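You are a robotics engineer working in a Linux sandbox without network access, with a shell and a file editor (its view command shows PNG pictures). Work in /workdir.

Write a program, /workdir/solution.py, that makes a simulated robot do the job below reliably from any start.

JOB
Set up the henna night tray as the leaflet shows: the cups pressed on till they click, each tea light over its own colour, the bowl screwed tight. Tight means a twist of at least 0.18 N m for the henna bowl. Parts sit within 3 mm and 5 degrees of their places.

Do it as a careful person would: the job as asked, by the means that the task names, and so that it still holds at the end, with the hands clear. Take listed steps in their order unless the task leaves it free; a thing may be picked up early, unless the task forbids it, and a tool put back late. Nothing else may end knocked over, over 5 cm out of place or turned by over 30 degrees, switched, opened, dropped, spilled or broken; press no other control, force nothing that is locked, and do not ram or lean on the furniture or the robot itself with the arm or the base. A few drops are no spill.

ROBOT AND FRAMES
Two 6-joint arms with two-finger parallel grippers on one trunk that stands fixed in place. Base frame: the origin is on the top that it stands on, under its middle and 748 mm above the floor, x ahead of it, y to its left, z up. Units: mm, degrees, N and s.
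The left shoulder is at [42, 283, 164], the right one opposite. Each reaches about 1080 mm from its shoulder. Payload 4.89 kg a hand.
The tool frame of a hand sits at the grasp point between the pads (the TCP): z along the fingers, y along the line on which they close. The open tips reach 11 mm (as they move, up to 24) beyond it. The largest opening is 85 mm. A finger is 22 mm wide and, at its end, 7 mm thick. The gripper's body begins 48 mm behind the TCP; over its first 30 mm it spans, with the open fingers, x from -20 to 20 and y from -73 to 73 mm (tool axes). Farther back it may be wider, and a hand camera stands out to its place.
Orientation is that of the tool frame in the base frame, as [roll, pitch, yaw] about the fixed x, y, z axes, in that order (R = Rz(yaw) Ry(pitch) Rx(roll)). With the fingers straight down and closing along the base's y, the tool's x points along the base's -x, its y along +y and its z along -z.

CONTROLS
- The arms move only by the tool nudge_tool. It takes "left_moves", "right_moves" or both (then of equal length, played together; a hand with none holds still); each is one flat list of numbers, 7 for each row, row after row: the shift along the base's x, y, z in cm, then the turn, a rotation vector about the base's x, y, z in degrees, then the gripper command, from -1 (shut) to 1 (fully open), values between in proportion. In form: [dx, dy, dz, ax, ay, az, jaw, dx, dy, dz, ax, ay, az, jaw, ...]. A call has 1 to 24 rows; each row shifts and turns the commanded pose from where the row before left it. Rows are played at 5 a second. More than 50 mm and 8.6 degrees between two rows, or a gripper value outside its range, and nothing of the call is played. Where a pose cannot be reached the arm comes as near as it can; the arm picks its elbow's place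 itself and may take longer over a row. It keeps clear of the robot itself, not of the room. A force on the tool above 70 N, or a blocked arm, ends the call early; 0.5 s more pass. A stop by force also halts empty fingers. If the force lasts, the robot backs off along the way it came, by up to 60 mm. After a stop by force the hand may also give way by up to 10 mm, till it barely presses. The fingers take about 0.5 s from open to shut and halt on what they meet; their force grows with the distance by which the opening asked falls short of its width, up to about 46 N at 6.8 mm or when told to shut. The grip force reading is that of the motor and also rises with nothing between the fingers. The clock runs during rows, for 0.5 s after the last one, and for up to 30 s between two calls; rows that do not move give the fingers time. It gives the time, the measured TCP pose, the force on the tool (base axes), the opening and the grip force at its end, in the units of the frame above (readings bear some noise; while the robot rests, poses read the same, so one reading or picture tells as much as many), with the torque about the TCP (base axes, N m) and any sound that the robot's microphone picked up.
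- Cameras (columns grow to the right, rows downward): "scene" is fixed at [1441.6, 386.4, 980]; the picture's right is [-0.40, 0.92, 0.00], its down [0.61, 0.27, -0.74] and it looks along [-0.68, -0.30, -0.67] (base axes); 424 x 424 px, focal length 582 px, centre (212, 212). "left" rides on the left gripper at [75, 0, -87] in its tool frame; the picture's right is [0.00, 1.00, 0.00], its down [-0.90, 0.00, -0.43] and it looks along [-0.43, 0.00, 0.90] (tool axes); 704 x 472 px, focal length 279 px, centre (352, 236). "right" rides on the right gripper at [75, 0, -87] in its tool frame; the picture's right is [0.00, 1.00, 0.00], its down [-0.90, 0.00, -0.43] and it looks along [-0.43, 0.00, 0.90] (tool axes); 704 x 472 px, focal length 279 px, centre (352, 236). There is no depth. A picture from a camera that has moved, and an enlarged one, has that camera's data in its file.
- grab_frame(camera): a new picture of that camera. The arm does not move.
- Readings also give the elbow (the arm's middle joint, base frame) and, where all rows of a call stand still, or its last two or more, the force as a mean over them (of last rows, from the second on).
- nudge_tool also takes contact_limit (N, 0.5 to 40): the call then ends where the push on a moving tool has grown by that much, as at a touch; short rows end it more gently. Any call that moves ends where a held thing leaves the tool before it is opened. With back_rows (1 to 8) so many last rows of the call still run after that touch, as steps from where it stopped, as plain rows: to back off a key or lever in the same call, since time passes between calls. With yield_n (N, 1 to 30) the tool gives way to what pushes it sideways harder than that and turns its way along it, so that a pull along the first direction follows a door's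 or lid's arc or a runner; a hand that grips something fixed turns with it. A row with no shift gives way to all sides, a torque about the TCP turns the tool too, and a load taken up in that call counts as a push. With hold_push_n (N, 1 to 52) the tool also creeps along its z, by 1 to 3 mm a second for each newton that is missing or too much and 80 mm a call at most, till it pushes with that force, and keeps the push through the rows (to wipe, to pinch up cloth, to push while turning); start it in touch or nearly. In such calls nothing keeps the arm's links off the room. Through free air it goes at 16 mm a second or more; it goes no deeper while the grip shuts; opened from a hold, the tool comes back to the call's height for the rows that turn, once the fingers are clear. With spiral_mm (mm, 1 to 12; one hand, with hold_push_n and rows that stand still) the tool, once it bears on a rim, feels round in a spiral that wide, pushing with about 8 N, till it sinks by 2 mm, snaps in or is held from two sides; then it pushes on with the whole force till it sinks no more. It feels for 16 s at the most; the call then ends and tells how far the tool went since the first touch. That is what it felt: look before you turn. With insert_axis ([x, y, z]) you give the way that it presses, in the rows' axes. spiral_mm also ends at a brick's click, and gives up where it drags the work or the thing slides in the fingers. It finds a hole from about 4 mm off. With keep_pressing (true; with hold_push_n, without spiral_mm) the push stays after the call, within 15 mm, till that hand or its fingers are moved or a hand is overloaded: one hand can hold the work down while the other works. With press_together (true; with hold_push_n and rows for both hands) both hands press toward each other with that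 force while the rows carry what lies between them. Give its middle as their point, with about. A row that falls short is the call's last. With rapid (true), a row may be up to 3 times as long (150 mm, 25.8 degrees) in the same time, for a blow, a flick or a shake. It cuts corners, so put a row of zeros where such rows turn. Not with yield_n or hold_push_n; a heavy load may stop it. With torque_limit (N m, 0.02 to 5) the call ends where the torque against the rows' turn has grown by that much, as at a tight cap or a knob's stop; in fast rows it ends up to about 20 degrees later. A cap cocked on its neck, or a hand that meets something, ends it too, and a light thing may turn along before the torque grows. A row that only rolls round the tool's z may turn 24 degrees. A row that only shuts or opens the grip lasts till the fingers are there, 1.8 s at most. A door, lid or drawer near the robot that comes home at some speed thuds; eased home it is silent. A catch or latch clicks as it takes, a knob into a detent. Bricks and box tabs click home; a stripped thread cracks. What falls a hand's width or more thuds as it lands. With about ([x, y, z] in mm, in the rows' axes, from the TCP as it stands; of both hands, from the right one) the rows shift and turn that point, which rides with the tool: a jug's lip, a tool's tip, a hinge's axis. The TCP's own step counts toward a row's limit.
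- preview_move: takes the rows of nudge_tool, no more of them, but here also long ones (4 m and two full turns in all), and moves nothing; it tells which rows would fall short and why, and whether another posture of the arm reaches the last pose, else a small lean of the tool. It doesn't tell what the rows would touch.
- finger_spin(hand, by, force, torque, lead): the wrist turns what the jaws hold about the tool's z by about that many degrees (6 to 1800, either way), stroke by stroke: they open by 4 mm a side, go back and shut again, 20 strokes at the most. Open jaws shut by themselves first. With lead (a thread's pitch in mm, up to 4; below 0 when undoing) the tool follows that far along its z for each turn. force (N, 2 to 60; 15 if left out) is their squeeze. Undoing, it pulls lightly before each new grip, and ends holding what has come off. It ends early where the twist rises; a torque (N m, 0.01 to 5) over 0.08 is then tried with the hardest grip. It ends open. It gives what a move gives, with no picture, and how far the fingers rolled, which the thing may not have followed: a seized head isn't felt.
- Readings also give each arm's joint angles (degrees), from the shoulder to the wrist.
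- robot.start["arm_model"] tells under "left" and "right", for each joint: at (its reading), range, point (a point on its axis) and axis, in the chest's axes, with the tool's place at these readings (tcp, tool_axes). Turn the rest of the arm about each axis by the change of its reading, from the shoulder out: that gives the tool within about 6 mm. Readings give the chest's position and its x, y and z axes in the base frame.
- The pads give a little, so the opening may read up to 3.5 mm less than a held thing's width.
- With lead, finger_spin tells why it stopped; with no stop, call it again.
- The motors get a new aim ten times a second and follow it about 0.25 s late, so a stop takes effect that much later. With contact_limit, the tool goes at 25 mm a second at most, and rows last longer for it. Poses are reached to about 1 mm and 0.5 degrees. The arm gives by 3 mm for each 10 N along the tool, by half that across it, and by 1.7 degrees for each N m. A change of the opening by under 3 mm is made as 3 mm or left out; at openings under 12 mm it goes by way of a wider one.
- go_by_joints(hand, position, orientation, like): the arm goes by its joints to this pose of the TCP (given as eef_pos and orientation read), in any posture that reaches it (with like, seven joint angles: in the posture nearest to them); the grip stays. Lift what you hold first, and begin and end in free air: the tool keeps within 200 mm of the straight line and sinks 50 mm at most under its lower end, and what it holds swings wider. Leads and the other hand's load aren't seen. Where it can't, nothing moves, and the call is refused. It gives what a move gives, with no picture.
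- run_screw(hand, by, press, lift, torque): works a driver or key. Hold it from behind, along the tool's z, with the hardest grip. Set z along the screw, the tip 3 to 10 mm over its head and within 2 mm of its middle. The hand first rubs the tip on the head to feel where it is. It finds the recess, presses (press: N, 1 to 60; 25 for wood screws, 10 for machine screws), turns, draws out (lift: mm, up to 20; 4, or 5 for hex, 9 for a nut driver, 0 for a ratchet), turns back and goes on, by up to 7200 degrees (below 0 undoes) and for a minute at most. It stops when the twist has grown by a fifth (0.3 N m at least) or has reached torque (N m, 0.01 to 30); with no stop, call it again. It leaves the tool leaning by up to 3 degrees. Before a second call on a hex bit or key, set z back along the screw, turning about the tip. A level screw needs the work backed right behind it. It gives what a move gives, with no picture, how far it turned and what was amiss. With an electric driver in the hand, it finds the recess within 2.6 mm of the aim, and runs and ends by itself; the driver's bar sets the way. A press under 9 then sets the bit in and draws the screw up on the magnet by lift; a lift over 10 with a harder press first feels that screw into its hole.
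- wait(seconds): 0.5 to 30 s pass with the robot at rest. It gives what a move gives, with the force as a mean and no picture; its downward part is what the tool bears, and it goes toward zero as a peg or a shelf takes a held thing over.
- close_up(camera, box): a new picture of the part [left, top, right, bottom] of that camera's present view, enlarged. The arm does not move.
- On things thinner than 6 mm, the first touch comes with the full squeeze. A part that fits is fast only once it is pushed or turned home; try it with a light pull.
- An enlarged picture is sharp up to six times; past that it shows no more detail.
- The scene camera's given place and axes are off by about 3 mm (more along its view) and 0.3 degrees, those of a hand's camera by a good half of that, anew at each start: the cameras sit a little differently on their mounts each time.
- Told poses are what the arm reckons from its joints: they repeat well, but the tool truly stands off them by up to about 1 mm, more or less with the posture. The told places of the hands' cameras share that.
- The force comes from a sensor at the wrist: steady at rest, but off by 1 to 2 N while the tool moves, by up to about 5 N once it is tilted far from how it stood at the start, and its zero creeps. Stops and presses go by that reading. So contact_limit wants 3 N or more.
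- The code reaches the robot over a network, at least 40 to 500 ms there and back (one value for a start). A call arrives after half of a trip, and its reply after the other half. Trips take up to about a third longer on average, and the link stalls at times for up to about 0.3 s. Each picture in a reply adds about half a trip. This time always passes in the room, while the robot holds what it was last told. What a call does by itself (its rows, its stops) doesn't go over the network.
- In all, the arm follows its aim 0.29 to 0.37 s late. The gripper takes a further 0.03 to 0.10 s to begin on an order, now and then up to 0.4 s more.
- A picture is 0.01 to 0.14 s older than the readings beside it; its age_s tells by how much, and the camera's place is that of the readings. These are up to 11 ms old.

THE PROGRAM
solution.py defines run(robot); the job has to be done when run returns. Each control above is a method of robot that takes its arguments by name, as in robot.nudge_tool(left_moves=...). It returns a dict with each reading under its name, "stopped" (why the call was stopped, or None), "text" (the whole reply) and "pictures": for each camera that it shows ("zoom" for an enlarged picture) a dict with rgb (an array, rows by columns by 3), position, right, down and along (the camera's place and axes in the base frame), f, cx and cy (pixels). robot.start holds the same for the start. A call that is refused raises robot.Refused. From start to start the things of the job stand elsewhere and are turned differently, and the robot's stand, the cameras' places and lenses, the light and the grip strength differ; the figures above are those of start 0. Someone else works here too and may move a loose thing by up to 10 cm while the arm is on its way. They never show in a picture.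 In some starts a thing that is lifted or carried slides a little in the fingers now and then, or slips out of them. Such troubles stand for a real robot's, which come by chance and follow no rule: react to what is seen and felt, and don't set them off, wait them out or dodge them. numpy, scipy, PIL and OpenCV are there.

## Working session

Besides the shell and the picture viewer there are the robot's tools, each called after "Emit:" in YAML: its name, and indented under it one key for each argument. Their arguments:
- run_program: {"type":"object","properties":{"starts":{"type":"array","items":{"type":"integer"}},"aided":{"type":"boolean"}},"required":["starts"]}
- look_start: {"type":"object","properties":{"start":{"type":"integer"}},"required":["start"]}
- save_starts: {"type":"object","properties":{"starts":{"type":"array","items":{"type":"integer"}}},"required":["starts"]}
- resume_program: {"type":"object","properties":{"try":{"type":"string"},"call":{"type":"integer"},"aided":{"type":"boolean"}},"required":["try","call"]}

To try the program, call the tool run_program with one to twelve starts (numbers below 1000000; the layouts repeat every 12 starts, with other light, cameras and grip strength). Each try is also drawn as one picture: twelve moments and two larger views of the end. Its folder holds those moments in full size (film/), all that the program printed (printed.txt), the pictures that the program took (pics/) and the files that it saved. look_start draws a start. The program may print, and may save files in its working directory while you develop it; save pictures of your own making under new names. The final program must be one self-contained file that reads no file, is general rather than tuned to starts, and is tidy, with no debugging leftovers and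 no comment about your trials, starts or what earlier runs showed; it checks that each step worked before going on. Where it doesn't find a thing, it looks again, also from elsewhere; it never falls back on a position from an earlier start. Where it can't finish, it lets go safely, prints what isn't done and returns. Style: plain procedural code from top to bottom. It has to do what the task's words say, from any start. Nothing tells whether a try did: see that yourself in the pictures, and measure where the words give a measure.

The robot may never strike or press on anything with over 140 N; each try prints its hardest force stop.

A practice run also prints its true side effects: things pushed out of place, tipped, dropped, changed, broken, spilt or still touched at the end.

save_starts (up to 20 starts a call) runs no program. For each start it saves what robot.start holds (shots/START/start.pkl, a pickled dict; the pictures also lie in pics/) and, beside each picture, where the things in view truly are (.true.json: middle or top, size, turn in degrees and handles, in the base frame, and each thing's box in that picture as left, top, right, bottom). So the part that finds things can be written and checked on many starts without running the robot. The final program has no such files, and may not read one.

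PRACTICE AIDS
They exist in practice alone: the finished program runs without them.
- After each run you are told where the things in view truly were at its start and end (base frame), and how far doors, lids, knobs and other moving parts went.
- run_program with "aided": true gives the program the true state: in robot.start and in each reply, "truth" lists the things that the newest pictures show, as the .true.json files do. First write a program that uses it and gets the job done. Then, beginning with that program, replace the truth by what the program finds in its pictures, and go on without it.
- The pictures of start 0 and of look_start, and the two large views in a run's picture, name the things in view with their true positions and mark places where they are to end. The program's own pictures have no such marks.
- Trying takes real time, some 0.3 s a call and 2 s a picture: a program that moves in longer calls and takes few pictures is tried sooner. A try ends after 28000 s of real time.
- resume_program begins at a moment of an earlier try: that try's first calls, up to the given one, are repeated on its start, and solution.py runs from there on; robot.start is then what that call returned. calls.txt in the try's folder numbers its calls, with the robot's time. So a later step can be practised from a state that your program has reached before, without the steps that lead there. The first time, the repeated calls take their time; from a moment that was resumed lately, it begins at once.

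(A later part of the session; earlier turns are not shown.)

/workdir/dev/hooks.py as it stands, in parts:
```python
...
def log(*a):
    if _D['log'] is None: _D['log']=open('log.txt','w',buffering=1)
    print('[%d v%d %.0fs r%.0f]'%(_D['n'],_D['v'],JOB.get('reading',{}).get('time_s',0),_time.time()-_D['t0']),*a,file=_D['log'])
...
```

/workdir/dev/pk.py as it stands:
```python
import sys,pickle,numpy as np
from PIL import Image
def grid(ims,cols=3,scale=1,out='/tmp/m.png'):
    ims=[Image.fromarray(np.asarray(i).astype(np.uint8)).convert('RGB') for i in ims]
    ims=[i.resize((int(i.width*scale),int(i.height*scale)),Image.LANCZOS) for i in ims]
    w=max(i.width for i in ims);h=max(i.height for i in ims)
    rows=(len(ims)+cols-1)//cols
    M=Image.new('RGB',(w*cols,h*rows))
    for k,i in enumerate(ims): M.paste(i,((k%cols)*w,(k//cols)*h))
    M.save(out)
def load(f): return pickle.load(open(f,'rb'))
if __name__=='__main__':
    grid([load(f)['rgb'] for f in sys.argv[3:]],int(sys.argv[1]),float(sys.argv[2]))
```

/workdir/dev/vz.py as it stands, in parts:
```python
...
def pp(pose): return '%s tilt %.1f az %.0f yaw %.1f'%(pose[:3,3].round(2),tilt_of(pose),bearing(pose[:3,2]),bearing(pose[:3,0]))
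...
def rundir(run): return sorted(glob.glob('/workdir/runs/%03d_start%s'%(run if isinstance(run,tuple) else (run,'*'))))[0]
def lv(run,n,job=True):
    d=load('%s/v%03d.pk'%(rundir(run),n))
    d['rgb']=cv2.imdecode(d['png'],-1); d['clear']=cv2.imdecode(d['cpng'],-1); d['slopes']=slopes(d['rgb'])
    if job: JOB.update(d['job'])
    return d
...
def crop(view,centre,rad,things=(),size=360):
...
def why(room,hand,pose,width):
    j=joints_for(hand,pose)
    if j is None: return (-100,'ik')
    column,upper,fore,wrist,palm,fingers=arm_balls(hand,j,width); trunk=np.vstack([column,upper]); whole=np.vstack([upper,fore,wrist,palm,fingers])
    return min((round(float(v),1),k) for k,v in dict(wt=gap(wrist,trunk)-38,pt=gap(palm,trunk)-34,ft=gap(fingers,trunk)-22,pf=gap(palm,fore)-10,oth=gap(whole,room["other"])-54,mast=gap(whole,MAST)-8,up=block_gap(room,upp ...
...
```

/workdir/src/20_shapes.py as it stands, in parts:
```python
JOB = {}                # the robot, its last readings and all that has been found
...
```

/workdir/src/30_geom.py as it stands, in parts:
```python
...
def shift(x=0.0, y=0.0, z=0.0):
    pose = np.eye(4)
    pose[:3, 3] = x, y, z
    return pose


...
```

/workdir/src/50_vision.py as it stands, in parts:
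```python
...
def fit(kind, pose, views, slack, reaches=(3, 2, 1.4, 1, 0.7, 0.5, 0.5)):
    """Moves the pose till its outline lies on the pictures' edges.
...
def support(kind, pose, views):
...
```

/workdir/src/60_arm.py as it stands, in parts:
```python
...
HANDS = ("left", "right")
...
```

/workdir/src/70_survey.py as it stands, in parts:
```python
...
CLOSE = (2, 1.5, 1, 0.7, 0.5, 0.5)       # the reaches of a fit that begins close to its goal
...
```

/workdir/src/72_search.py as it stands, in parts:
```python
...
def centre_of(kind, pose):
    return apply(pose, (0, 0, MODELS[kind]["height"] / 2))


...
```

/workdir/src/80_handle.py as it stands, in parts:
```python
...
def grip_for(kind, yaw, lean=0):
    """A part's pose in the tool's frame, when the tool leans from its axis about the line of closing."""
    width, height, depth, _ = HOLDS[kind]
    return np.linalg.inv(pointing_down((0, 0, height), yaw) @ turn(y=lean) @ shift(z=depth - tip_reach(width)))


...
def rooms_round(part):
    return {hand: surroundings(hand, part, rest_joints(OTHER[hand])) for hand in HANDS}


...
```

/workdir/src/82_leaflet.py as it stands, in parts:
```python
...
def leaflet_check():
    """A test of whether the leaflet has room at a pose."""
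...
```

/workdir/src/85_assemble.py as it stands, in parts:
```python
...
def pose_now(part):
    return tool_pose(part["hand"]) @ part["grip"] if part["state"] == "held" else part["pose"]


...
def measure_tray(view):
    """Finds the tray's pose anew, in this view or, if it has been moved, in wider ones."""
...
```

Emit:
run_program:
  starts: [36,37,38,40,54,55,56,47,48,50,67,68]

```text
start 36: the simulator could not run this start; take another

start 37: the program ran to its end; ended at 601 s after 238 calls; force stops 0; side effects: none; picture: runs/022_start37/film.png
truly, at the start (base frame, mm): henna tray middle [463.0, 58.0, 39.0], turned 89.0 degrees; turned pillar middle [493.0, 428.0, 31.0], turned 88.0 degrees; cone carrier middle [558.0, 310.0, 9.0], turned 118.0 degrees; domed lid middle [586.0, -155.0, 19.0], turned 89.0 degrees; bridal henna cone middle [407.0, 277.0, 60.0], turned 88.0 degrees; tea light middle [458.0, -232.0, 8.0], turned 89.0 degrees; bridal henna cone middle [409.0, 327.0, 60.0], turned 88.0 degrees; tea light middle [547.0, -346.0, 8.0], turned -152.0 degrees; bridal henna cone middle [411.0, 377.0, 60.0], turned 88.0 degrees; tea light middle [602.0, -237.0, 8.0], turned 154.0 degrees; bridal henna cone middle [413.0, 427.0, 60.0], turned 88.0 degrees; tea light middle [514.0, -175.0, 8.0], turned 174.0 degrees; henna bowl middle [603.0, 496.0, 15.0], turned 175.0 degrees; candle cup middle [379.0, -333.0, 12.0], turned -1.0 degrees; candle cup middle [365.0, -221.0, 12.0], turned 107.0 degrees; candle cup middle [283.0, -160.0, 4.0], turned 65.0 degrees
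truly, at the end (base frame, mm): henna tray middle [463.0, 58.0, 39.0], turned 89.0 degrees; turned pillar middle [463.0, 58.0, 28.0], turned 43.0 degrees; cone carrier middle [463.0, 59.0, 68.0], turned 89.0 degrees; domed lid middle [586.0, -155.0, 19.0], turned 89.0 degrees; bridal henna cone middle [407.0, 277.0, 60.0], turned 88.0 degrees; tea light middle [531.0, -11.0, 21.0], turned 119.0 degrees; bridal henna cone middle [409.0, 327.0, 60.0], turned 88.0 degrees; tea light middle [393.0, -10.0, 21.0], turned -167.0 degrees; bridal henna cone middle [411.0, 377.0, 60.0], turned 88.0 degrees; tea light middle [394.0, 128.0, 21.0], turned 124.0 degrees; bridal henna cone middle [413.0, 427.0, 60.0], turned 88.0 degrees; tea light middle [533.0, 126.0, 21.0], turned -96.0 degrees; henna bowl middle [603.0, 496.0, 15.0], turned 175.0 degrees; candle cup middle [393.0, -11.0, 9.0], turned 14.0 degrees; candle cup middle [531.0, -12.0, 9.0], turned -149.0 degrees; candle cup middle [533.0, 127.0, 9.0], turned 5.0 degrees
Setback: the bowl cannot be taken where it lies.
Setback: the bowl cannot be taken where it lies.
Setback: the bowl cannot be taken where it lies.
Setback: the bowl cannot be taken where it lies.
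Setback: the bowl cannot be taken where it lies.
Setback: the bowl cannot be taken where it lies.
Setback: the bowl cannot be taken where it lies.
Setback: the bowl cannot be taken where it lies.
Setback: the bowl cannot be taken where it lies.
Not done: setting a bowl.
Not done: setting a lid.
Not done: setting a cone.
Not done: setting a cone.
Not done: setting a cone.
Not done: setting a cone.

start 38: the program ran to its end; ended at 930 s after 381 calls; force stops 0; side effects: none; picture: runs/022_start38/film.png
truly, at the start (base frame, mm): henna tray middle [362.0, -28.0, 39.0], turned 139.0 degrees; turned pillar middle [103.0, 259.0, 31.0], turned -47.0 degrees; cone carrier middle [222.0, 206.0, 9.0], turned 170.0 degrees; domed lid middle [571.0, -87.0, 19.0], turned -96.0 degrees; bridal henna cone middle [157.0, 66.0, 60.0], turned 140.0 degrees; tea light middle [589.0, -202.0, 8.0], turned 140.0 degrees; bridal henna cone middle [118.0, 98.0, 60.0], turned 140.0 degrees; tea light middle [744.0, -190.0, 8.0], turned 38.0 degrees; bridal henna cone middle [80.0, 130.0, 60.0], turned 140.0 degrees; tea light middle [673.0, -72.0, 8.0], turned -33.0 degrees; bridal henna cone middle [42.0, 162.0, 60.0], turned 140.0 degrees; tea light middle [529.0, -153.0, 8.0], turned 140.0 degrees; henna bowl middle [173.0, 319.0, 20.0], turned 50.0 degrees; candle cup middle [617.0, -351.0, 12.0], turned 127.0 degrees; candle cup middle [539.0, -262.0, 12.0], turned 50.0 degrees; candle cup middle [479.0, -213.0, 12.0], turned 50.0 degrees
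truly, at the end (base frame, mm): henna tray middle [359.0, -31.0, 39.0], turned 141.0 degrees; turned pillar middle [359.0, -32.0, 28.0], turned -90.0 degrees; cone carrier middle [359.0, -31.0, 68.0], turned 141.0 degrees; domed lid middle [360.0, -31.0, 130.0], turned -74.0 degrees; bridal henna cone middle [400.0, -65.0, 57.0], turned 161.0 degrees; tea light middle [261.0, -42.0, 21.0], turned -93.0 degrees; bridal henna cone middle [392.0, 11.0, 57.0], turned -124.0 degrees; tea light middle [370.0, -129.0, 21.0], turned 75.0 degrees; bridal henna cone middle [320.0, 1.0, 57.0], turned 116.0 degrees; tea light middle [457.0, -22.0, 21.0], turned 64.0 degrees; bridal henna cone middle [328.0, -71.0, 57.0], turned -169.0 degrees; tea light middle [349.0, 66.0, 21.0], turned 116.0 degrees; henna bowl middle [359.0, -31.0, 97.0], turned -10.0 degrees; candle cup middle [370.0, -129.0, 9.0], turned 73.0 degrees; candle cup middle [349.0, 66.0, 9.0], turned 146.0 degrees; candle cup middle [457.0, -21.0, 9.0], turned 11.0 degrees
Setback: the lid does not come to rest over its place.

start 40: the program ran to its end; ended at 950 s after 381 calls; force stops 0; side effects: none; picture: runs/022_start40/film.png
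truly, at the start (base frame, mm): henna tray middle [358.0, 28.0, 39.0], turned 47.0 degrees; turned pillar middle [612.0, 297.0, 31.0], turned 47.0 degrees; cone carrier middle [586.0, 165.0, 9.0], turned 77.0 degrees; domed lid middle [308.0, -208.0, 19.0], turned 49.0 degrees; bridal henna cone middle [448.0, 237.0, 60.0], turned 47.0 degrees; tea light middle [161.0, -183.0, 8.0], turned 49.0 degrees; bridal henna cone middle [482.0, 274.0, 60.0], turned 47.0 degrees; tea light middle [209.0, -346.0, 8.0], turned -115.0 degrees; bridal henna cone middle [516.0, 311.0, 60.0], turned 47.0 degrees; tea light middle [238.0, -250.0, 8.0], turned 49.0 degrees; bridal henna cone middle [550.0, 348.0, 60.0], turned 47.0 degrees; tea light middle [212.0, -125.0, 8.0], turned 49.0 degrees; henna bowl middle [763.0, 250.0, 15.0], turned -178.0 degrees; candle cup middle [30.0, -179.0, 12.0], turned -166.0 degrees; candle cup middle [115.0, -140.0, 12.0], turned 66.0 degrees; candle cup middle [137.0, -45.0, 12.0], turned 63.0 degrees
truly, at the end (base frame, mm): henna tray middle [377.0, -15.0, 39.0], turned 59.0 degrees; turned pillar middle [377.0, -14.0, 28.0], turned 16.0 degrees; cone carrier middle [378.0, -15.0, 68.0], turned 59.0 degrees; domed lid middle [378.0, -14.0, 130.0], turned 62.0 degrees; bridal henna cone middle [405.0, 31.0, 57.0], turned -119.0 degrees; tea light middle [354.0, 80.0, 22.0], turned -178.0 degrees; bridal henna cone middle [335.0, 11.0, 57.0], turned 120.0 degrees; tea light middle [473.0, 9.0, 22.0], turned -71.0 degrees; bridal henna cone middle [350.0, -59.0, 57.0], turned 61.0 degrees; tea light middle [400.0, -110.0, 22.0], turned 167.0 degrees; bridal henna cone middle [421.0, -41.0, 57.0], turned 121.0 degrees; tea light middle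 [282.0, -38.0, 22.0], turned 2.0 degrees; henna bowl middle [377.0, -15.0, 97.0], turned 31.0 degrees; candle cup middle [473.0, 8.0, 10.0], turned 148.0 degrees; candle cup middle [282.0, -38.0, 10.0], turned 20.0 degrees; candle cup middle [354.0, 80.0, 10.0], turned 77.0 degrees

start 54: the program ran to its end; ended at 823 s after 374 calls; force stops 0; side effects: none; picture: runs/022_start54/film.png
truly, at the start (base frame, mm): henna tray middle [502.0, 59.0, 46.0], turned 97.0 degrees; turned pillar middle [468.0, 419.0, 38.0], turned 94.0 degrees; cone carrier middle [608.0, 304.0, 16.0], turned 178.0 degrees; domed lid middle [638.0, -137.0, 26.0], turned -145.0 degrees; bridal henna cone middle [399.0, 259.0, 67.0], turned 94.0 degrees; tea light middle [531.0, -235.0, 15.0], turned -20.0 degrees; bridal henna cone middle [395.0, 309.0, 67.0], turned 94.0 degrees; tea light middle [464.0, -237.0, 15.0], turned -59.0 degrees; bridal henna cone middle [392.0, 359.0, 67.0], turned 94.0 degrees; tea light middle [606.0, -234.0, 15.0], turned 94.0 degrees; bridal henna cone middle [389.0, 408.0, 67.0], turned 94.0 degrees; tea light middle [520.0, -168.0, 15.0], turned -49.0 degrees; henna bowl middle [311.0, 420.0, 22.0], turned 35.0 degrees; candle cup middle [431.0, -323.0, 19.0], turned 4.0 degrees; candle cup middle [392.0, -251.0, 19.0], turned -180.0 degrees; candle cup middle [366.0, -174.0, 16.0], turned -25.0 degrees
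truly, at the end (base frame, mm): henna tray middle [501.0, 57.0, 46.0], turned 97.0 degrees; turned pillar middle [501.0, 57.0, 35.0], turned 55.0 degrees; cone carrier middle [502.0, 57.0, 75.0], turned -173.0 degrees; domed lid middle [502.0, 57.0, 137.0], turned -92.0 degrees; bridal henna cone middle [508.0, 6.0, 64.0], turned 131.0 degrees; tea light middle [424.0, 118.0, 28.0], turned 91.0 degrees; bridal henna cone middle [555.0, 62.0, 64.0], turned -169.0 degrees; tea light middle [440.0, -20.0, 28.0], turned -113.0 degrees; bridal henna cone middle [496.0, 107.0, 64.0], turned -80.0 degrees; tea light middle [578.0, -3.0, 28.0], turned -155.0 degrees; bridal henna cone middle [451.0, 49.0, 64.0], turned 161.0 degrees; tea light middle [561.0, 134.0, 28.0], turned -132.0 degrees; henna bowl middle [501.0, 57.0, 104.0], turned -77.0 degrees; candle cup middle [424.0, 118.0, 16.0], turned 55.0 degrees; candle cup middle [562.0, 134.0, 16.0], turned -83.0 degrees; candle cup middle [578.0, -4.0, 16.0], turned 29.0 degrees
Setback: the right hand did not arrive (stopped in row 1 (right hand): the held thing left the tool; the commanded pose is now the measured one).

start 55: the simulator could not run this start; take another

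start 56: the program ran to its end; ended at 838 s after 362 calls; force stops 0; side effects: none; picture: runs/022_start56/film.png
truly, at the start (base frame, mm): henna tray middle [351.0, 1.0, 41.0], turned 44.0 degrees; turned pillar middle [643.0, 247.0, 33.0], turned 40.0 degrees; cone carrier middle [552.0, 121.0, 11.0], turned -142.0 degrees; domed lid middle [242.0, -195.0, 21.0], turned -52.0 degrees; bridal henna cone middle [472.0, 209.0, 62.0], turned 40.0 degrees; tea light middle [130.0, -207.0, 10.0], turned 166.0 degrees; bridal henna cone middle [511.0, 241.0, 62.0], turned 40.0 degrees; tea light middle [167.0, -388.0, 10.0], turned -20.0 degrees; bridal henna cone middle [549.0, 273.0, 62.0], turned 40.0 degrees; tea light middle [186.0, -264.0, 10.0], turned -113.0 degrees; bridal henna cone middle [588.0, 305.0, 62.0], turned 40.0 degrees; tea light middle [202.0, -144.0, 10.0], turned 43.0 degrees; henna bowl middle [734.0, 180.0, 22.0], turned -162.0 degrees; candle cup middle [6.0, -188.0, 14.0], turned -13.0 degrees; candle cup middle [91.0, -141.0, 14.0], turned -47.0 degrees; candle cup middle [148.0, -87.0, 14.0], turned -47.0 degrees
truly, at the end (base frame, mm): henna tray middle [350.0, 1.0, 41.0], turned 43.0 degrees; turned pillar middle [350.0, 1.0, 30.0], turned 38.0 degrees; cone carrier middle [350.0, 1.0, 70.0], turned -137.0 degrees; domed lid middle [350.0, 1.0, 132.0], turned -24.0 degrees; bridal henna cone middle [389.0, 37.0, 59.0], turned -127.0 degrees; tea light middle [353.0, 99.0, 23.0], turned -76.0 degrees; bridal henna cone middle [314.0, 41.0, 59.0], turned 112.0 degrees; tea light middle [448.0, -3.0, 23.0], turned 39.0 degrees; bridal henna cone middle [311.0, -35.0, 59.0], turned 53.0 degrees; tea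 light middle [346.0, -96.0, 23.0], turned -11.0 degrees; bridal henna cone middle [386.0, -37.0, 59.0], turned 98.0 degrees; tea light middle [252.0, 5.0, 23.0], turned -19.0 degrees; henna bowl middle [350.0, 1.0, 99.0], turned 141.0 degrees; candle cup middle [448.0, -2.0, 11.0], turned -60.0 degrees; candle cup middle [252.0, 5.0, 11.0], turned -94.0 degrees; candle cup middle [353.0, 99.0, 11.0], turned -64.0 degrees
Setback: the cup is no longer where it was.

start 47: the program ran to its end; ended at 990 s after 387 calls; force stops 0; side effects: none; picture: runs/022_start47/film.png
truly, at the start (base frame, mm): henna tray middle [352.0, -62.0, 45.0], turned 134.0 degrees; turned pillar middle [74.0, 191.0, 37.0], turned 138.0 degrees; cone carrier middle [206.0, 167.0, 15.0], turned 168.0 degrees; domed lid middle [589.0, -89.0, 25.0], turned -129.0 degrees; bridal henna cone middle [136.0, 28.0, 66.0], turned 138.0 degrees; tea light middle [575.0, -254.0, 14.0], turned -14.0 degrees; bridal henna cone middle [99.0, 62.0, 66.0], turned 138.0 degrees; tea light middle [735.0, -223.0, 14.0], turned 46.0 degrees; bridal henna cone middle [61.0, 95.0, 66.0], turned 138.0 degrees; tea light middle [637.0, -155.0, 14.0], turned -112.0 degrees; bridal henna cone middle [24.0, 128.0, 66.0], turned 138.0 degrees; tea light middle [491.0, -185.0, 14.0], turned -40.0 degrees; henna bowl middle [160.0, 281.0, 26.0], turned 48.0 degrees; candle cup middle [575.0, -390.0, 18.0], turned 25.0 degrees; candle cup middle [500.0, -320.0, 18.0], turned 123.0 degrees; candle cup middle [408.0, -294.0, 15.0], turned 7.0 degrees
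truly, at the end (base frame, mm): henna tray middle [363.0, -51.0, 45.0], turned 136.0 degrees; turned pillar middle [362.0, -51.0, 34.0], turned 99.0 degrees; cone carrier middle [363.0, -51.0, 74.0], turned 136.0 degrees; domed lid middle [363.0, -50.0, 136.0], turned -113.0 degrees; bridal henna cone middle [401.0, -88.0, 63.0], turned 139.0 degrees; tea light middle [264.0, -52.0, 27.0], turned 120.0 degrees; bridal henna cone middle [400.0, -13.0, 63.0], turned -116.0 degrees; tea light middle [364.0, -149.0, 27.0], turned 91.0 degrees; bridal henna cone middle [326.0, -14.0, 63.0], turned 124.0 degrees; tea light middle [461.0, -50.0, 27.0], turned -7.0 degrees; bridal henna cone middle [326.0, -89.0, 63.0], turned -176.0 degrees; tea light middle [362.0, 47.0, 27.0], turned -115.0 degrees; henna bowl middle [363.0, -51.0, 103.0], turned -4.0 degrees; candle cup middle [364.0, -149.0, 15.0], turned -35.0 degrees; candle cup middle [362.0, 47.0, 15.0], turned 124.0 degrees; candle cup middle [461.0, -50.0, 15.0], turned 41.0 degrees

start 48: the simulator could not run this start; take another

start 50: the program ran to its end; ended at 976 s after 400 calls; force stops 0; side effects: none; picture: runs/022_start50/film.png
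truly, at the start (base frame, mm): henna tray middle [362.0, -28.0, 39.0], turned 139.0 degrees; turned pillar middle [103.0, 259.0, 31.0], turned -47.0 degrees; cone carrier middle [222.0, 206.0, 9.0], turned 170.0 degrees; domed lid middle [571.0, -87.0, 19.0], turned -96.0 degrees; bridal henna cone middle [157.0, 66.0, 60.0], turned 140.0 degrees; tea light middle [589.0, -202.0, 8.0], turned 140.0 degrees; bridal henna cone middle [118.0, 98.0, 60.0], turned 140.0 degrees; tea light middle [744.0, -190.0, 8.0], turned 38.0 degrees; bridal henna cone middle [80.0, 130.0, 60.0], turned 140.0 degrees; tea light middle [673.0, -72.0, 8.0], turned -33.0 degrees; bridal henna cone middle [42.0, 162.0, 60.0], turned 140.0 degrees; tea light middle [529.0, -153.0, 8.0], turned 140.0 degrees; henna bowl middle [173.0, 319.0, 20.0], turned 50.0 degrees; candle cup middle [617.0, -351.0, 12.0], turned 127.0 degrees; candle cup middle [539.0, -262.0, 12.0], turned 50.0 degrees; candle cup middle [479.0, -213.0, 12.0], turned 50.0 degrees
truly, at the end (base frame, mm): henna tray middle [358.0, -32.0, 39.0], turned 135.0 degrees; turned pillar middle [358.0, -32.0, 28.0], turned -85.0 degrees; cone carrier middle [358.0, -32.0, 68.0], turned 135.0 degrees; domed lid middle [359.0, -32.0, 130.0], turned -81.0 degrees; bridal henna cone middle [395.0, -69.0, 57.0], turned 140.0 degrees; tea light middle [260.0, -30.0, 21.0], turned -163.0 degrees; bridal henna cone middle [396.0, 5.0, 57.0], turned -134.0 degrees; tea light middle [357.0, -130.0, 21.0], turned 82.0 degrees; bridal henna cone middle [323.0, 4.0, 57.0], turned -32.0 degrees; tea light middle [457.0, -32.0, 21.0], turned 57.0 degrees; bridal henna cone middle [323.0, -67.0, 57.0], turned -146.0 degrees; tea light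 middle [358.0, 67.0, 21.0], turned 65.0 degrees; henna bowl middle [358.0, -32.0, 97.0], turned 1.0 degrees; candle cup middle [358.0, -130.0, 9.0], turned 67.0 degrees; candle cup middle [359.0, 66.0, 9.0], turned 95.0 degrees; candle cup middle [456.0, -32.0, 9.0], turned 125.0 degrees
Setback: the light is no longer where it was.
Setback: the part is not in the fingers.

start 67: the program ran to its end; ended at 911 s after 378 calls; force stops 0; side effects: none; picture: runs/022_start67/film.png
truly, at the start (base frame, mm): henna tray middle [341.0, 43.0, 41.0], turned 48.0 degrees; turned pillar middle [603.0, 307.0, 33.0], turned 48.0 degrees; cone carrier middle [631.0, 148.0, 11.0], turned 159.0 degrees; domed lid middle [302.0, -182.0, 21.0], turned -114.0 degrees; bridal henna cone middle [440.0, 244.0, 62.0], turned 48.0 degrees; tea light middle [173.0, -229.0, 10.0], turned 150.0 degrees; bridal henna cone middle [474.0, 281.0, 62.0], turned 48.0 degrees; tea light middle [186.0, -362.0, 10.0], turned -58.0 degrees; bridal henna cone middle [507.0, 319.0, 62.0], turned 48.0 degrees; tea light middle [264.0, -257.0, 10.0], turned -160.0 degrees; bridal henna cone middle [540.0, 356.0, 62.0], turned 48.0 degrees; tea light middle [229.0, -146.0, 10.0], turned 23.0 degrees; henna bowl middle [697.0, 266.0, 22.0], turned 55.0 degrees; candle cup middle [49.0, -189.0, 14.0], turned -42.0 degrees; candle cup middle [68.0, -103.0, 14.0], turned 128.0 degrees; candle cup middle [124.0, -20.0, 11.0], turned -149.0 degrees
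truly, at the end (base frame, mm): henna tray middle [339.0, 40.0, 41.0], turned 48.0 degrees; turned pillar middle [339.0, 40.0, 30.0], turned 65.0 degrees; cone carrier middle [339.0, 40.0, 70.0], turned 138.0 degrees; domed lid middle [339.0, 40.0, 132.0], turned -96.0 degrees; bridal henna cone middle [374.0, 77.0, 59.0], turned -114.0 degrees; tea light middle [344.0, -58.0, 23.0], turned -101.0 degrees; bridal henna cone middle [301.0, 76.0, 59.0], turned -39.0 degrees; tea light middle [437.0, 45.0, 23.0], turned 5.0 degrees; bridal henna cone middle [304.0, 3.0, 59.0], turned 51.0 degrees; tea light middle [334.0, 137.0, 23.0], turned -171.0 degrees; bridal henna cone middle [378.0, 5.0, 59.0], turned 126.0 degrees; tea light middle [241.0, 34.0, 23.0], turned -34.0 degrees; henna bowl middle [339.0, 40.0, 99.0], turned 54.0 degrees; candle cup middle [344.0, -58.0, 11.0], turned -43.0 degrees; candle cup middle [241.0, 35.0, 11.0], turned 132.0 degrees; candle cup middle [334.0, 138.0, 11.0], turned 61.0 degrees
Setback: the cup is no longer where it was.

start 68: the program ran to its end; ended at 830 s after 364 calls; force stops 0; side effects: none; picture: runs/022_start68/film.png
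truly, at the start (base frame, mm): henna tray middle [351.0, 1.0, 38.0], turned 44.0 degrees; turned pillar middle [643.0, 247.0, 31.0], turned 40.0 degrees; cone carrier middle [552.0, 121.0, 9.0], turned -142.0 degrees; domed lid middle [242.0, -195.0, 19.0], turned -52.0 degrees; bridal henna cone middle [472.0, 209.0, 60.0], turned 40.0 degrees; tea light middle [130.0, -207.0, 8.0], turned 166.0 degrees; bridal henna cone middle [511.0, 241.0, 60.0], turned 40.0 degrees; tea light middle [167.0, -388.0, 8.0], turned -20.0 degrees; bridal henna cone middle [549.0, 273.0, 60.0], turned 40.0 degrees; tea light middle [186.0, -264.0, 8.0], turned -113.0 degrees; bridal henna cone middle [588.0, 305.0, 60.0], turned 40.0 degrees; tea light middle [202.0, -144.0, 8.0], turned 43.0 degrees; henna bowl middle [734.0, 180.0, 20.0], turned -162.0 degrees; candle cup middle [6.0, -188.0, 12.0], turned -13.0 degrees; candle cup middle [91.0, -141.0, 12.0], turned -47.0 degrees; candle cup middle [148.0, -87.0, 12.0], turned -47.0 degrees
truly, at the end (base frame, mm): henna tray middle [350.0, 3.0, 38.0], turned 44.0 degrees; turned pillar middle [350.0, 3.0, 27.0], turned 39.0 degrees; cone carrier middle [350.0, 3.0, 67.0], turned -136.0 degrees; domed lid middle [350.0, 2.0, 129.0], turned -42.0 degrees; bridal henna cone middle [386.0, 38.0, 57.0], turned -126.0 degrees; tea light middle [351.0, 102.0, 21.0], turned -75.0 degrees; bridal henna cone middle [314.0, 39.0, 57.0], turned 99.0 degrees; tea light middle [448.0, 1.0, 21.0], turned 96.0 degrees; bridal henna cone middle [311.0, -33.0, 57.0], turned 54.0 degrees; tea light middle [348.0, -96.0, 21.0], turned -9.0 degrees; bridal henna cone middle [387.0, -33.0, 57.0], turned 69.0 degrees; tea light middle [252.0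, 4.0, 21.0], turned -17.0 degrees; henna bowl middle [350.0, 3.0, 96.0], turned 139.0 degrees; candle cup middle [448.0, 2.0, 9.0], turned -74.0 degrees; candle cup middle [252.0, 4.0, 9.0], turned -92.0 degrees; candle cup middle [351.0, 101.0, 9.0], turned -62.0 degrees
Setback: the light is no longer where it was.
```

```bash
cd /workdir; ./sm 22 150 12 | grep -v '> make_room\|> put_down'
```

```text
== 022_start37 238 600.5 s nudge_tool
[223 v63] !! choose_grasp ('the bowl cannot be taken where it lies') 
[224 v63] !! choose_grasp ('the bowl cannot be taken where it lies') 
[225 v63] !! choose_grasp ('the bowl cannot be taken where it lies') 
[225 v63] !! choose_grasp ('the bowl cannot be taken where it lies') 
[225 v63] !! choose_grasp ('the bowl cannot be taken where it lies') 
== 022_start38 381 930.3 s nudge_tool
[302 v82] !! line_up ('the lid does not come to rest over its place') 
[381 v104] END leaflet [-0.28  0.78 -0.    0.    0.    0.26]
== 022_start40 381 949.4 s nudge_tool
[381 v104] END leaflet [ 0.83  0.35  2.59  0.03 -0.42  0.35]
== 022_start47 387 989.9 s nudge_tool
[387 v107] END leaflet [13.16 11.85 -0.95 -0.11  0.33 -1.32]
== 022_start50 400 975.9 s nudge_tool
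[172 v51] !! measure ('the light is no longer where it was') 
[352 v97] !! pick ('the part is not in the fingers') 
[400 v112] END leaflet [ 2.86 -1.84  3.79  0.27 -0.54  0.04]
== 022_start54 374 822.6 s nudge_tool
[289 v79] !! line_up ('the right hand did not arrive (stopped in row 1 (right hand): the held thing left the tool; the commanded pose is now the measu
[374 v104] END leaflet [0.01 4.01 0.   0.   0.   2.59]
== 022_start56 362 838.2 s nudge_tool
[77 v28] !! measure ('the cup is no longer where it was') 
[362 v101] END leaflet [ 5.3   1.41  4.23 -0.49 -0.77  0.28]
== 022_start67 378 911.0 s nudge_tool
[82 v28] !! measure ('the cup is no longer where it was') 
[378 v99] END leaflet [0. 0. 0. 0. 0. 0.]
== 022_start68 364 830.5 s nudge_tool
[187 v52] !! measure ('the light is no longer where it was') 
[364 v100] END leaflet [ 0.28 -1.76  0.75 -0.05 -0.07 -0.  ]
```

```bash
cd /workdir && cat > tt <<'E'
#!/usr/bin/env python3
# tt RUN: where the tray moved
import sys,glob,re,math
for d in sorted(glob.glob('/workdir/runs/%03d_*'%int(sys.argv[1]))):
    last=None; out=[]; act=''
    for l in open(d+'/log.txt'):
        m=re.search(r'\] > (pick|press_cup|screw_bowl) \(<(\w+)',l)
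        if m: act=m[1][:5]+'-'+m[2]
        m=re.match(r'\[(\d+) .*= measure_tray.*\[([-\d.]+), ([-\d.]+), [-\d.]+\] t.* y([-\d.]+)',l)
        if m:
            p=list(map(float,m.groups()))
            if last and (math.dist(p[1:3],last[1:3])>2.5 or abs(p[3]-last[3])>2.5): out.append('%d-%d %s %.0fmm %.0fdeg;'%(last[0],p[0],act,math.dist(p[1:3],last[1:3]),p[3]-last[3]))
            last=p
    print(d.split('_start')[1],*out)
E
chmod +x tt; ./tt 22; ./tt 20; n=$(grep -m1 '> screw_bowl' runs/022_start40/log.txt | sed -E 's/^\[([0-9]+).*/\1/'); ./lg 22 40 $((n-3)) $((n+16)) 150 | grep -v measure_tray
```

```text
37
38 271-281 screw-bowl 4mm 2deg;
40 278-288 screw-bowl 1mm 11deg;
47 119-148 pick-cup 17mm -1deg; 297-307 screw-bowl 2mm 3deg;
50 284-294 screw-bowl 5mm -4deg;
54
56
67 282-292 screw-bowl 4mm -0deg;
68
29 241-251 screw-bowl 3mm 8deg;
30
33 240-249 screw-bowl 3mm -1deg;
34
[275 v77]  l 7 {cl: 5} [378.5,-15.3,124.9] [180.0,-0.2,62.0] F [0.1,0.1,0.8] Mz 0.02 w 53.9 47.6 [row 3 (left hand): TOUCH]
[275 v77] LOWER [-0.37 -0.57  3.44]
[275 v77] > let_go (left,set)
[276 v77]  l 1  [378.5,-15.3,124.9] [180.0,-0.2,62.0] F [0.3,-0.1,0.7] Mz 0.02 w 73.2 0.0 
[277 v77]  l 4  [378.4,-15.6,165.3] [180.0,-0.2,62.0] F [0.3,0.0,-0.1] Mz -0.01 w 73.2 0.1 
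[278 v78] SEAT bowl [ 0.1  -0.06  3.26] 4.2671603423194345e-05 0.8293838862559242
[278 v78] > screw_bowl (<bowl  set [378.1,-16.0,80.7] t0.0/157 y-102.8>)
[279 v78]  l 14  [378.3,-15.5,165.0] [179.5,-0.1,140.6] F [0.2,0.0,0.2] Mz 0.01 w 73.2 0.0 
[280 v78]  l 9 {cl: 5.0} [378.9,-17.2,124.4] [179.5,-0.1,140.5] F [0.2,-0.2,0.9] Mz 0.02 w 73.2 0.0 
[281 v78]    . finger l 0 {by: 1000,force: 25,torque: 0.15,lead: 1.0} [377.2,-15.3,124.3] [179.2,-0.3,40.3] F [0.3,-0.2,-0.4] Mz -0.01 w 68.8 0.1 [fin
[282 v78]  l 1  [377.2,-15.3,124.3] [179.2,-0.3,40.3] F [0.1,-0.1,-0.1] Mz 0.0 w 72.8 0.1 
[283 v78]  l 17  [377.6,-15.4,124.1] [179.9,0.6,140.5] F [-0.1,-0.2,-0.1] Mz 0.01 w 72.8 0.0 
[284 v78]    . finger l 0 {by: 1000,force: 25,torque: 0.15,lead: 1.0} [376.9,-14.9,124.2] [179.9,0.7,103.6] F [0.1,-0.3,0.1] Mz 0.0 w 67.6 0.1 [finger
[285 v78]  l 1  [376.9,-14.9,124.2] [179.9,0.7,103.6] F [0.1,-0.2,0.1] Mz 0.0 w 73.5 0.0 
[286 v78]  l 7  [376.9,-15.0,124.1] [-179.8,0.6,140.7] F [0.1,0.0,0.0] Mz 0.0 w 73.5 0.0 
[288 v80] = spot_tray (v80,[378.16,-15.91,-2.55],280) -> ([380.2,-16.9,-2.6] t0.0/0 y59.2,0.48) borne 0.10 
[288 v80] = fit_tray (v80,[380.2,-16.9,-2.6] t0.0/0 y59.2) -> ([377.1,-15.3,-2.8] t0.0/-117 y58.1,0.84)  
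[288 v80] SEAT bowl [-0.02 -0.18 -0.4 ] 1.2074182697257333e-06 0.8790697674418605
[289 v80]  l 1  [376.8,-15.0,124.2] [180.0,0.6,140.6] F [1.4,-1.0,0.4] Mz 0.38 w 54.9 47.4 
[290 v80]  l 2  [376.9,-15.0,124.0] [-180.0,0.6,140.5] F [-1.0,-1.1,5.3] Mz -0.11 w 54.9 47.7 
[291 v80]  l 1  [377.3,-15.2,123.8] [-179.9,0.6,139.4] F [0.6,-1.1,4.5] Mz 0.48 w 54.9 47.5 
[292 v80]  l 1  [376.6,-14.7,123.8] [179.9,0.6,137.3] F [-1.6,1.4,5.6] Mz 0.34 w 54.2 46.9 
[293 v80]  l 1  [377.4,-15.3,123.7] [-179.8,0.6,135.1] F [1.1,-1.6,4.1] Mz 0.14 w 54.2 45.4 
[293 v80] = tighten (left) -> True borne 0.88 
[294 v80]  l 1  [377.2,-15.2,123.4] [180.0,0.6,134.8] F [0.4,0.0,0.1] Mz 0.01 w 73.2 0.1 
```

```bash
cd /workdir && grep -E 'fit_tray|measure_tray' runs/022_start40/log.txt | sed -n '8,11p' | cut -c1-150; ./lg 22 47 119 148 130 | grep -E '>|TOUCH|tray' | grep -v 'measure (\|choose\|let_go'; grep -A14 '> put_leaflet_back' runs/022_start47/log.txt | grep -v 'nudge' | cut -c1-100; grep 'measure_grip (<lid' runs/022_start38/log.txt | sed -E 's/\(<.*None//'
```

```text
[24 v12 66s r85] = fit_tray (v12, [379.1, -17.5, 1.9] t0.0/0 y47.4) -> ([377.6, -18.3, 1.8] t0.0/154 y47.4, 0.88)  
[26 v13 71s r91] = fit_tray (v13, [380.6, -15.3, 1.8] t0.0/0 y47.4) -> ([379.1, -16.5, 1.9] t0.0/46 y47.4, 0.88)  
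[46 v22 144s r387] = measure_tray (v22) -> None borne 0.62 [377.9, -16.0, -2.2] t0.0/149 y47.1
[52 v23 153s r398] = measure_tray (v23) -> None borne 0.86 [377.9, -16.3, -2.4] t0.0/149 y47.1
[119 v37] = measure_tray (v37) -> None borne 0.88 [351.2,-62.1,3.6] t0.0/106 y-46.0
[119 v37] > press_cup (<cup  set [253.2,-60.5,4.1] t0.0/106 y-46.0>)
[125 v37] > seek (cup)
[125 v37] > make_room (cup)
[129 v39] = measure_leaflet (right) -> 1.65 borne 0.82 
[134 v39]  r 8 {cl: 3} [173.0,-249.2,255.7] [-149.2,-17.5,-59.5] F [0.0,-0.7,-4.3] Mz -0.03 w 3.2 38.2 [row 7 (right hand): TOUCH]
[138 v41] = measure_leaflet (right) -> 5.52 borne 0.63 
[138 v41] = make_room (cup) -> True  
[138 v41] > pick (cup,right,[-0.0,-0.0,34.0] t180.0/90 y-120.0)
[144 v43] > line_up (cup,[69.3,-69.3,0.0] t0.0/0 y0.0)
[147 v45] = spot_tray (v45,[351.16,-62.06,3.56],280) -> ([368.2,-66.1,3.6] t0.0/0 y-52.0,0.30) borne 0.12 
[147 v45] = fit_tray (v45,[368.2,-66.1,3.6] t0.0/0 y-52.0) -> ([360.3,-65.5,11.6] t0.0/116 y-54.7,0.17)  
[148 v46] = spot_tray (v46,[351.16,-62.06,3.56],280) -> ([368.2,-51.1,3.6] t0.0/0 y-49.0,0.46)  
[148 v46] = fit_tray (v46,[368.2,-51.1,3.6] t0.0/0 y-49.0) -> ([362.6,-48.9,2.8] t0.0/-48 y-47.4,0.90)  
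[148 v46] = measure_tray (v44) -> None  [362.6,-48.9,2.8] t0.0/-48 y-47.4
[148 v46] = measure_grip (cup,v44) -> None borne 0.86 [0.4,-0.2,34.2] t179.8/-90 y-120.3
[386 v107 984s r1561] > put_leaflet_back ()
[387 v107 990s r1564] END leaflet [13.16 11.85 -0.95 -0.11  0.33 -1.32]
[296 v79 755s r1171] = measure_grip  borne 0.66 [-1.0, -0.2, 48.9] t175.0/-0 y-165.2
[298 v80 759s r1178] = measure_grip  borne 0.68 [-1.6, -0.3, 47.0] t170.0/-0 y-165.1
[300 v81 762s r1185] = measure_grip  borne 0.62 [0.3, -0.1, 48.0] t178.0/-179 y-165.1
[302 v82 766s r1190] = measure_grip  borne 0.73 [-0.6, -0.5, 48.8] t177.0/-1 y-165.2
[305 v83 772s r1200] = measure_grip  borne 0.68 [0.6, -0.3, 46.6] t178.9/-33 y-165.2
```

```bash
cd /workdir && grep -E 'fit_tray|spot_tray' runs/022_start40/log.txt | head -12 | sed -E 's/\(v.*->//' | cut -c1-90; cat > /tmp/a.py <<'E'
from vz import *
for n in (37,39,41,42):
    v=lv((22,'47'),n); print(pp(JOB['leaflet']))
print(pp(JOB['leaflet home']))
v=lv((22,'47'),37); h=leaflet_check(); print([c.cell_contents for c in h.__closure__][1])
JOB.update(load(rundir((22,'37'))+'/ck_10.pk')[0]); p=[p for p in JOB['parts'] if p['kind']=='bowl'][0]; print(pp(p['pose']),JOB['table'])
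R=rooms_round(p)
for lean in (0,12,24,48):
  for h in HANDS:
    print(lean,h,max((min(why(R[h],h,shift(z=z)@p['pose']@np.linalg.inv(grip_for('bowl',y,s*lean)),73) for z in (0,45)),y,s) for y in range(0,360,15) for s in (1,-1)))
E
./py /tmp/a.py; ./lg 22 37 221 224 170 | head
```

```text
[5 v3 5s r9] = spot_tray  ([354.0, 24.0, 0.0] t0.0/0 y48.0, 0.68)  
[5 v3 5s r14] = spot_tray  ([360.0, 27.0, 0.0] t0.0/0 y48.0, 0.73)  
[5 v3 5s r20] = spot_tray  ([360.0, 30.0, 0.0] t0.0/0 y45.0, 0.28)  
[8 v4 25s r42] = spot_tray  ([378.0, -15.0, 0.0] t0.0/0 y48.0, 0.70)  
[8 v4 25s r42] = fit_tray  ([379.0, -15.5, -3.2] t0.0/95 y47.4, 0.90)  
[10 v5 29s r47] = spot_tray  ([379.0, -15.5, -3.2] t0.0/0 y47.4, 0.66)  
[10 v5 29s r47] = fit_tray  ([378.0, -15.7, -3.6] t0.0/127 y47.4, 0.85)  
[12 v6 34s r52] = spot_tray  ([378.0, -15.7, -3.6] t0.0/0 y47.4, 0.70)  
[12 v6 34s r52] = fit_tray  ([378.5, -15.9, -3.3] t0.0/163 y47.4, 0.87)  
[14 v7 39s r56] = spot_tray  ([378.5, -15.9, -3.3] t0.0/0 y47.4, 0.71)  
[14 v7 39s r56] = fit_tray  ([378.7, -16.4, -3.6] t0.0/-123 y47.4, 0.87)  
[16 v8 46s r63] = spot_tray  ([370.7, -21.0, -2.6] t0.0/0 y47.2, 0.68)  
[ 311.9  -249.49   -1.3 ] tilt 0.3 az 87 yaw 121.5
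[ 311.9  -249.49   -1.3 ] tilt 0.3 az 87 yaw 121.5
[ 323.2  -196.51   -2.8 ] tilt 0.0 az 0 yaw 130.8
[ 319.16 -198.     -3.55] tilt 0.7 az 19 yaw 131.3
[ 304.63 -214.28   -2.8 ] tilt 0.0 az 101 yaw 130.5
[ 5.5  -0.5   5.5   5.5   5.5  -0.37  5.5   5.5   5.5   5.5   5.5   5.5   5.5   5.5   5.5   5.5   5.5   5.5   5.18  5.03  5.5   5.5   5.5   5.5   5.5   5.5   5.5   5.5   5.5   5.5   5.5   5.5   5.5
  5.5   5.5   5.5   5.5   5.5   5.5   5.5   5.5   5.5   5.5   5.5   5.5   5.5   5.5   5.5   5.5   5.5   5.5   5.5   5.5   5.5   5.5 ]
[598.3  480.54   4.5 ] tilt 60.4 az 73 yaw 75.0 -8.098307470135707
0 left ((-44.9, 'up'), 315, 1)
0 right ((-100, 'ik'), 345, 1)
12 left ((-38.1, 'up'), 165, 1)
12 right ((-100, 'ik'), 345, 1)
24 left ((-35.3, 'up'), 210, 1)
24 right ((-100, 'ik'), 345, 1)
48 left ((-28.2, 'up'), 180, -1)
48 right ((-100, 'ik'), 345, 1)
[221 v62]  l 1  [463.6,59.0,89.0] [-180.0,-0.1,89.3] F [0.3,0.2,0.2] Mz 0.0 w 45.9 0.1 
[222 v62]  l 4  [463.4,58.9,129.1] [179.9,-0.1,89.3] F [0.2,0.0,-0.6] Mz 0.0 w 45.9 0.2 
[223 v63] = measure_tray (v63) -> None borne 0.90 [463.4,58.7,-2.7] t0.0/-131 y-90.6
[223 v63] SEAT carrier [ 0.24  0.08 -0.46] 0.00016571568328367815 0.8480243161094225
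[223 v63] CHECKPOINT 10 call 223
[223 v63] > seek (bowl)
[223 v63] > make_room (bowl)
[223 v63] = make_room (bowl) -> False borne 0.85 
[223 v63] !! choose_grasp Setback(the bowl cannot be taken where it lies) 
[223 v63] > back_off (left)
```

```bash
cd /workdir && cat > /tmp/a.py <<'E'
from vz import *
ims=[]
for n in (78,79,83):
    v=lv((22,'38'),n); p=[p for p in JOB['parts'] if p['kind']=='lid'][0]; P=pose_now(p)
    a=fit('lid',P,[v],(2,2,2,1e-3,1e-3,3),CLOSE); b=fit('lid',P,[v],(2,2,2,2,2,3),CLOSE); print(pp(P),support('lid',P,[v]),pp(a[0]),a[1],pp(b[0]),b[1])
    ims.append(crop(v,centre_of('lid',P),42,[('lid',a[0])],400))
grid(ims,3)
E
./py /tmp/a.py
```

```text
[571.42 -87.51   0.29] tilt 0.0 az -73 yaw -0.2 0.6636363636363637 [571.12 -87.29   1.17] tilt 0.0 az -10 yaw -0.2 0.8818181818181818 [570.96 -87.31   1.41] tilt 0.4 az 5 yaw -0.2 0.9090909090909091
[359.9  -31.87 132.69] tilt 0.1 az -144 yaw 21.0 0.5717761557177615 [359.69 -32.47 133.3 ] tilt 0.1 az -144 yaw 21.0 0.5352798053527981 [359.54 -32.65 133.48] tilt 0.1 az 72 yaw 21.0 0.5231143552311435
[359.63 -31.82 132.16] tilt 0.2 az 51 yaw 21.1 0.6470588235294118 [359.26 -31.89 132.65] tilt 0.2 az 51 yaw 21.1 0.6626506024096386 [359.08 -31.95 133.01] tilt 0.6 az 28 yaw 21.1 0.6626506024096386
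```

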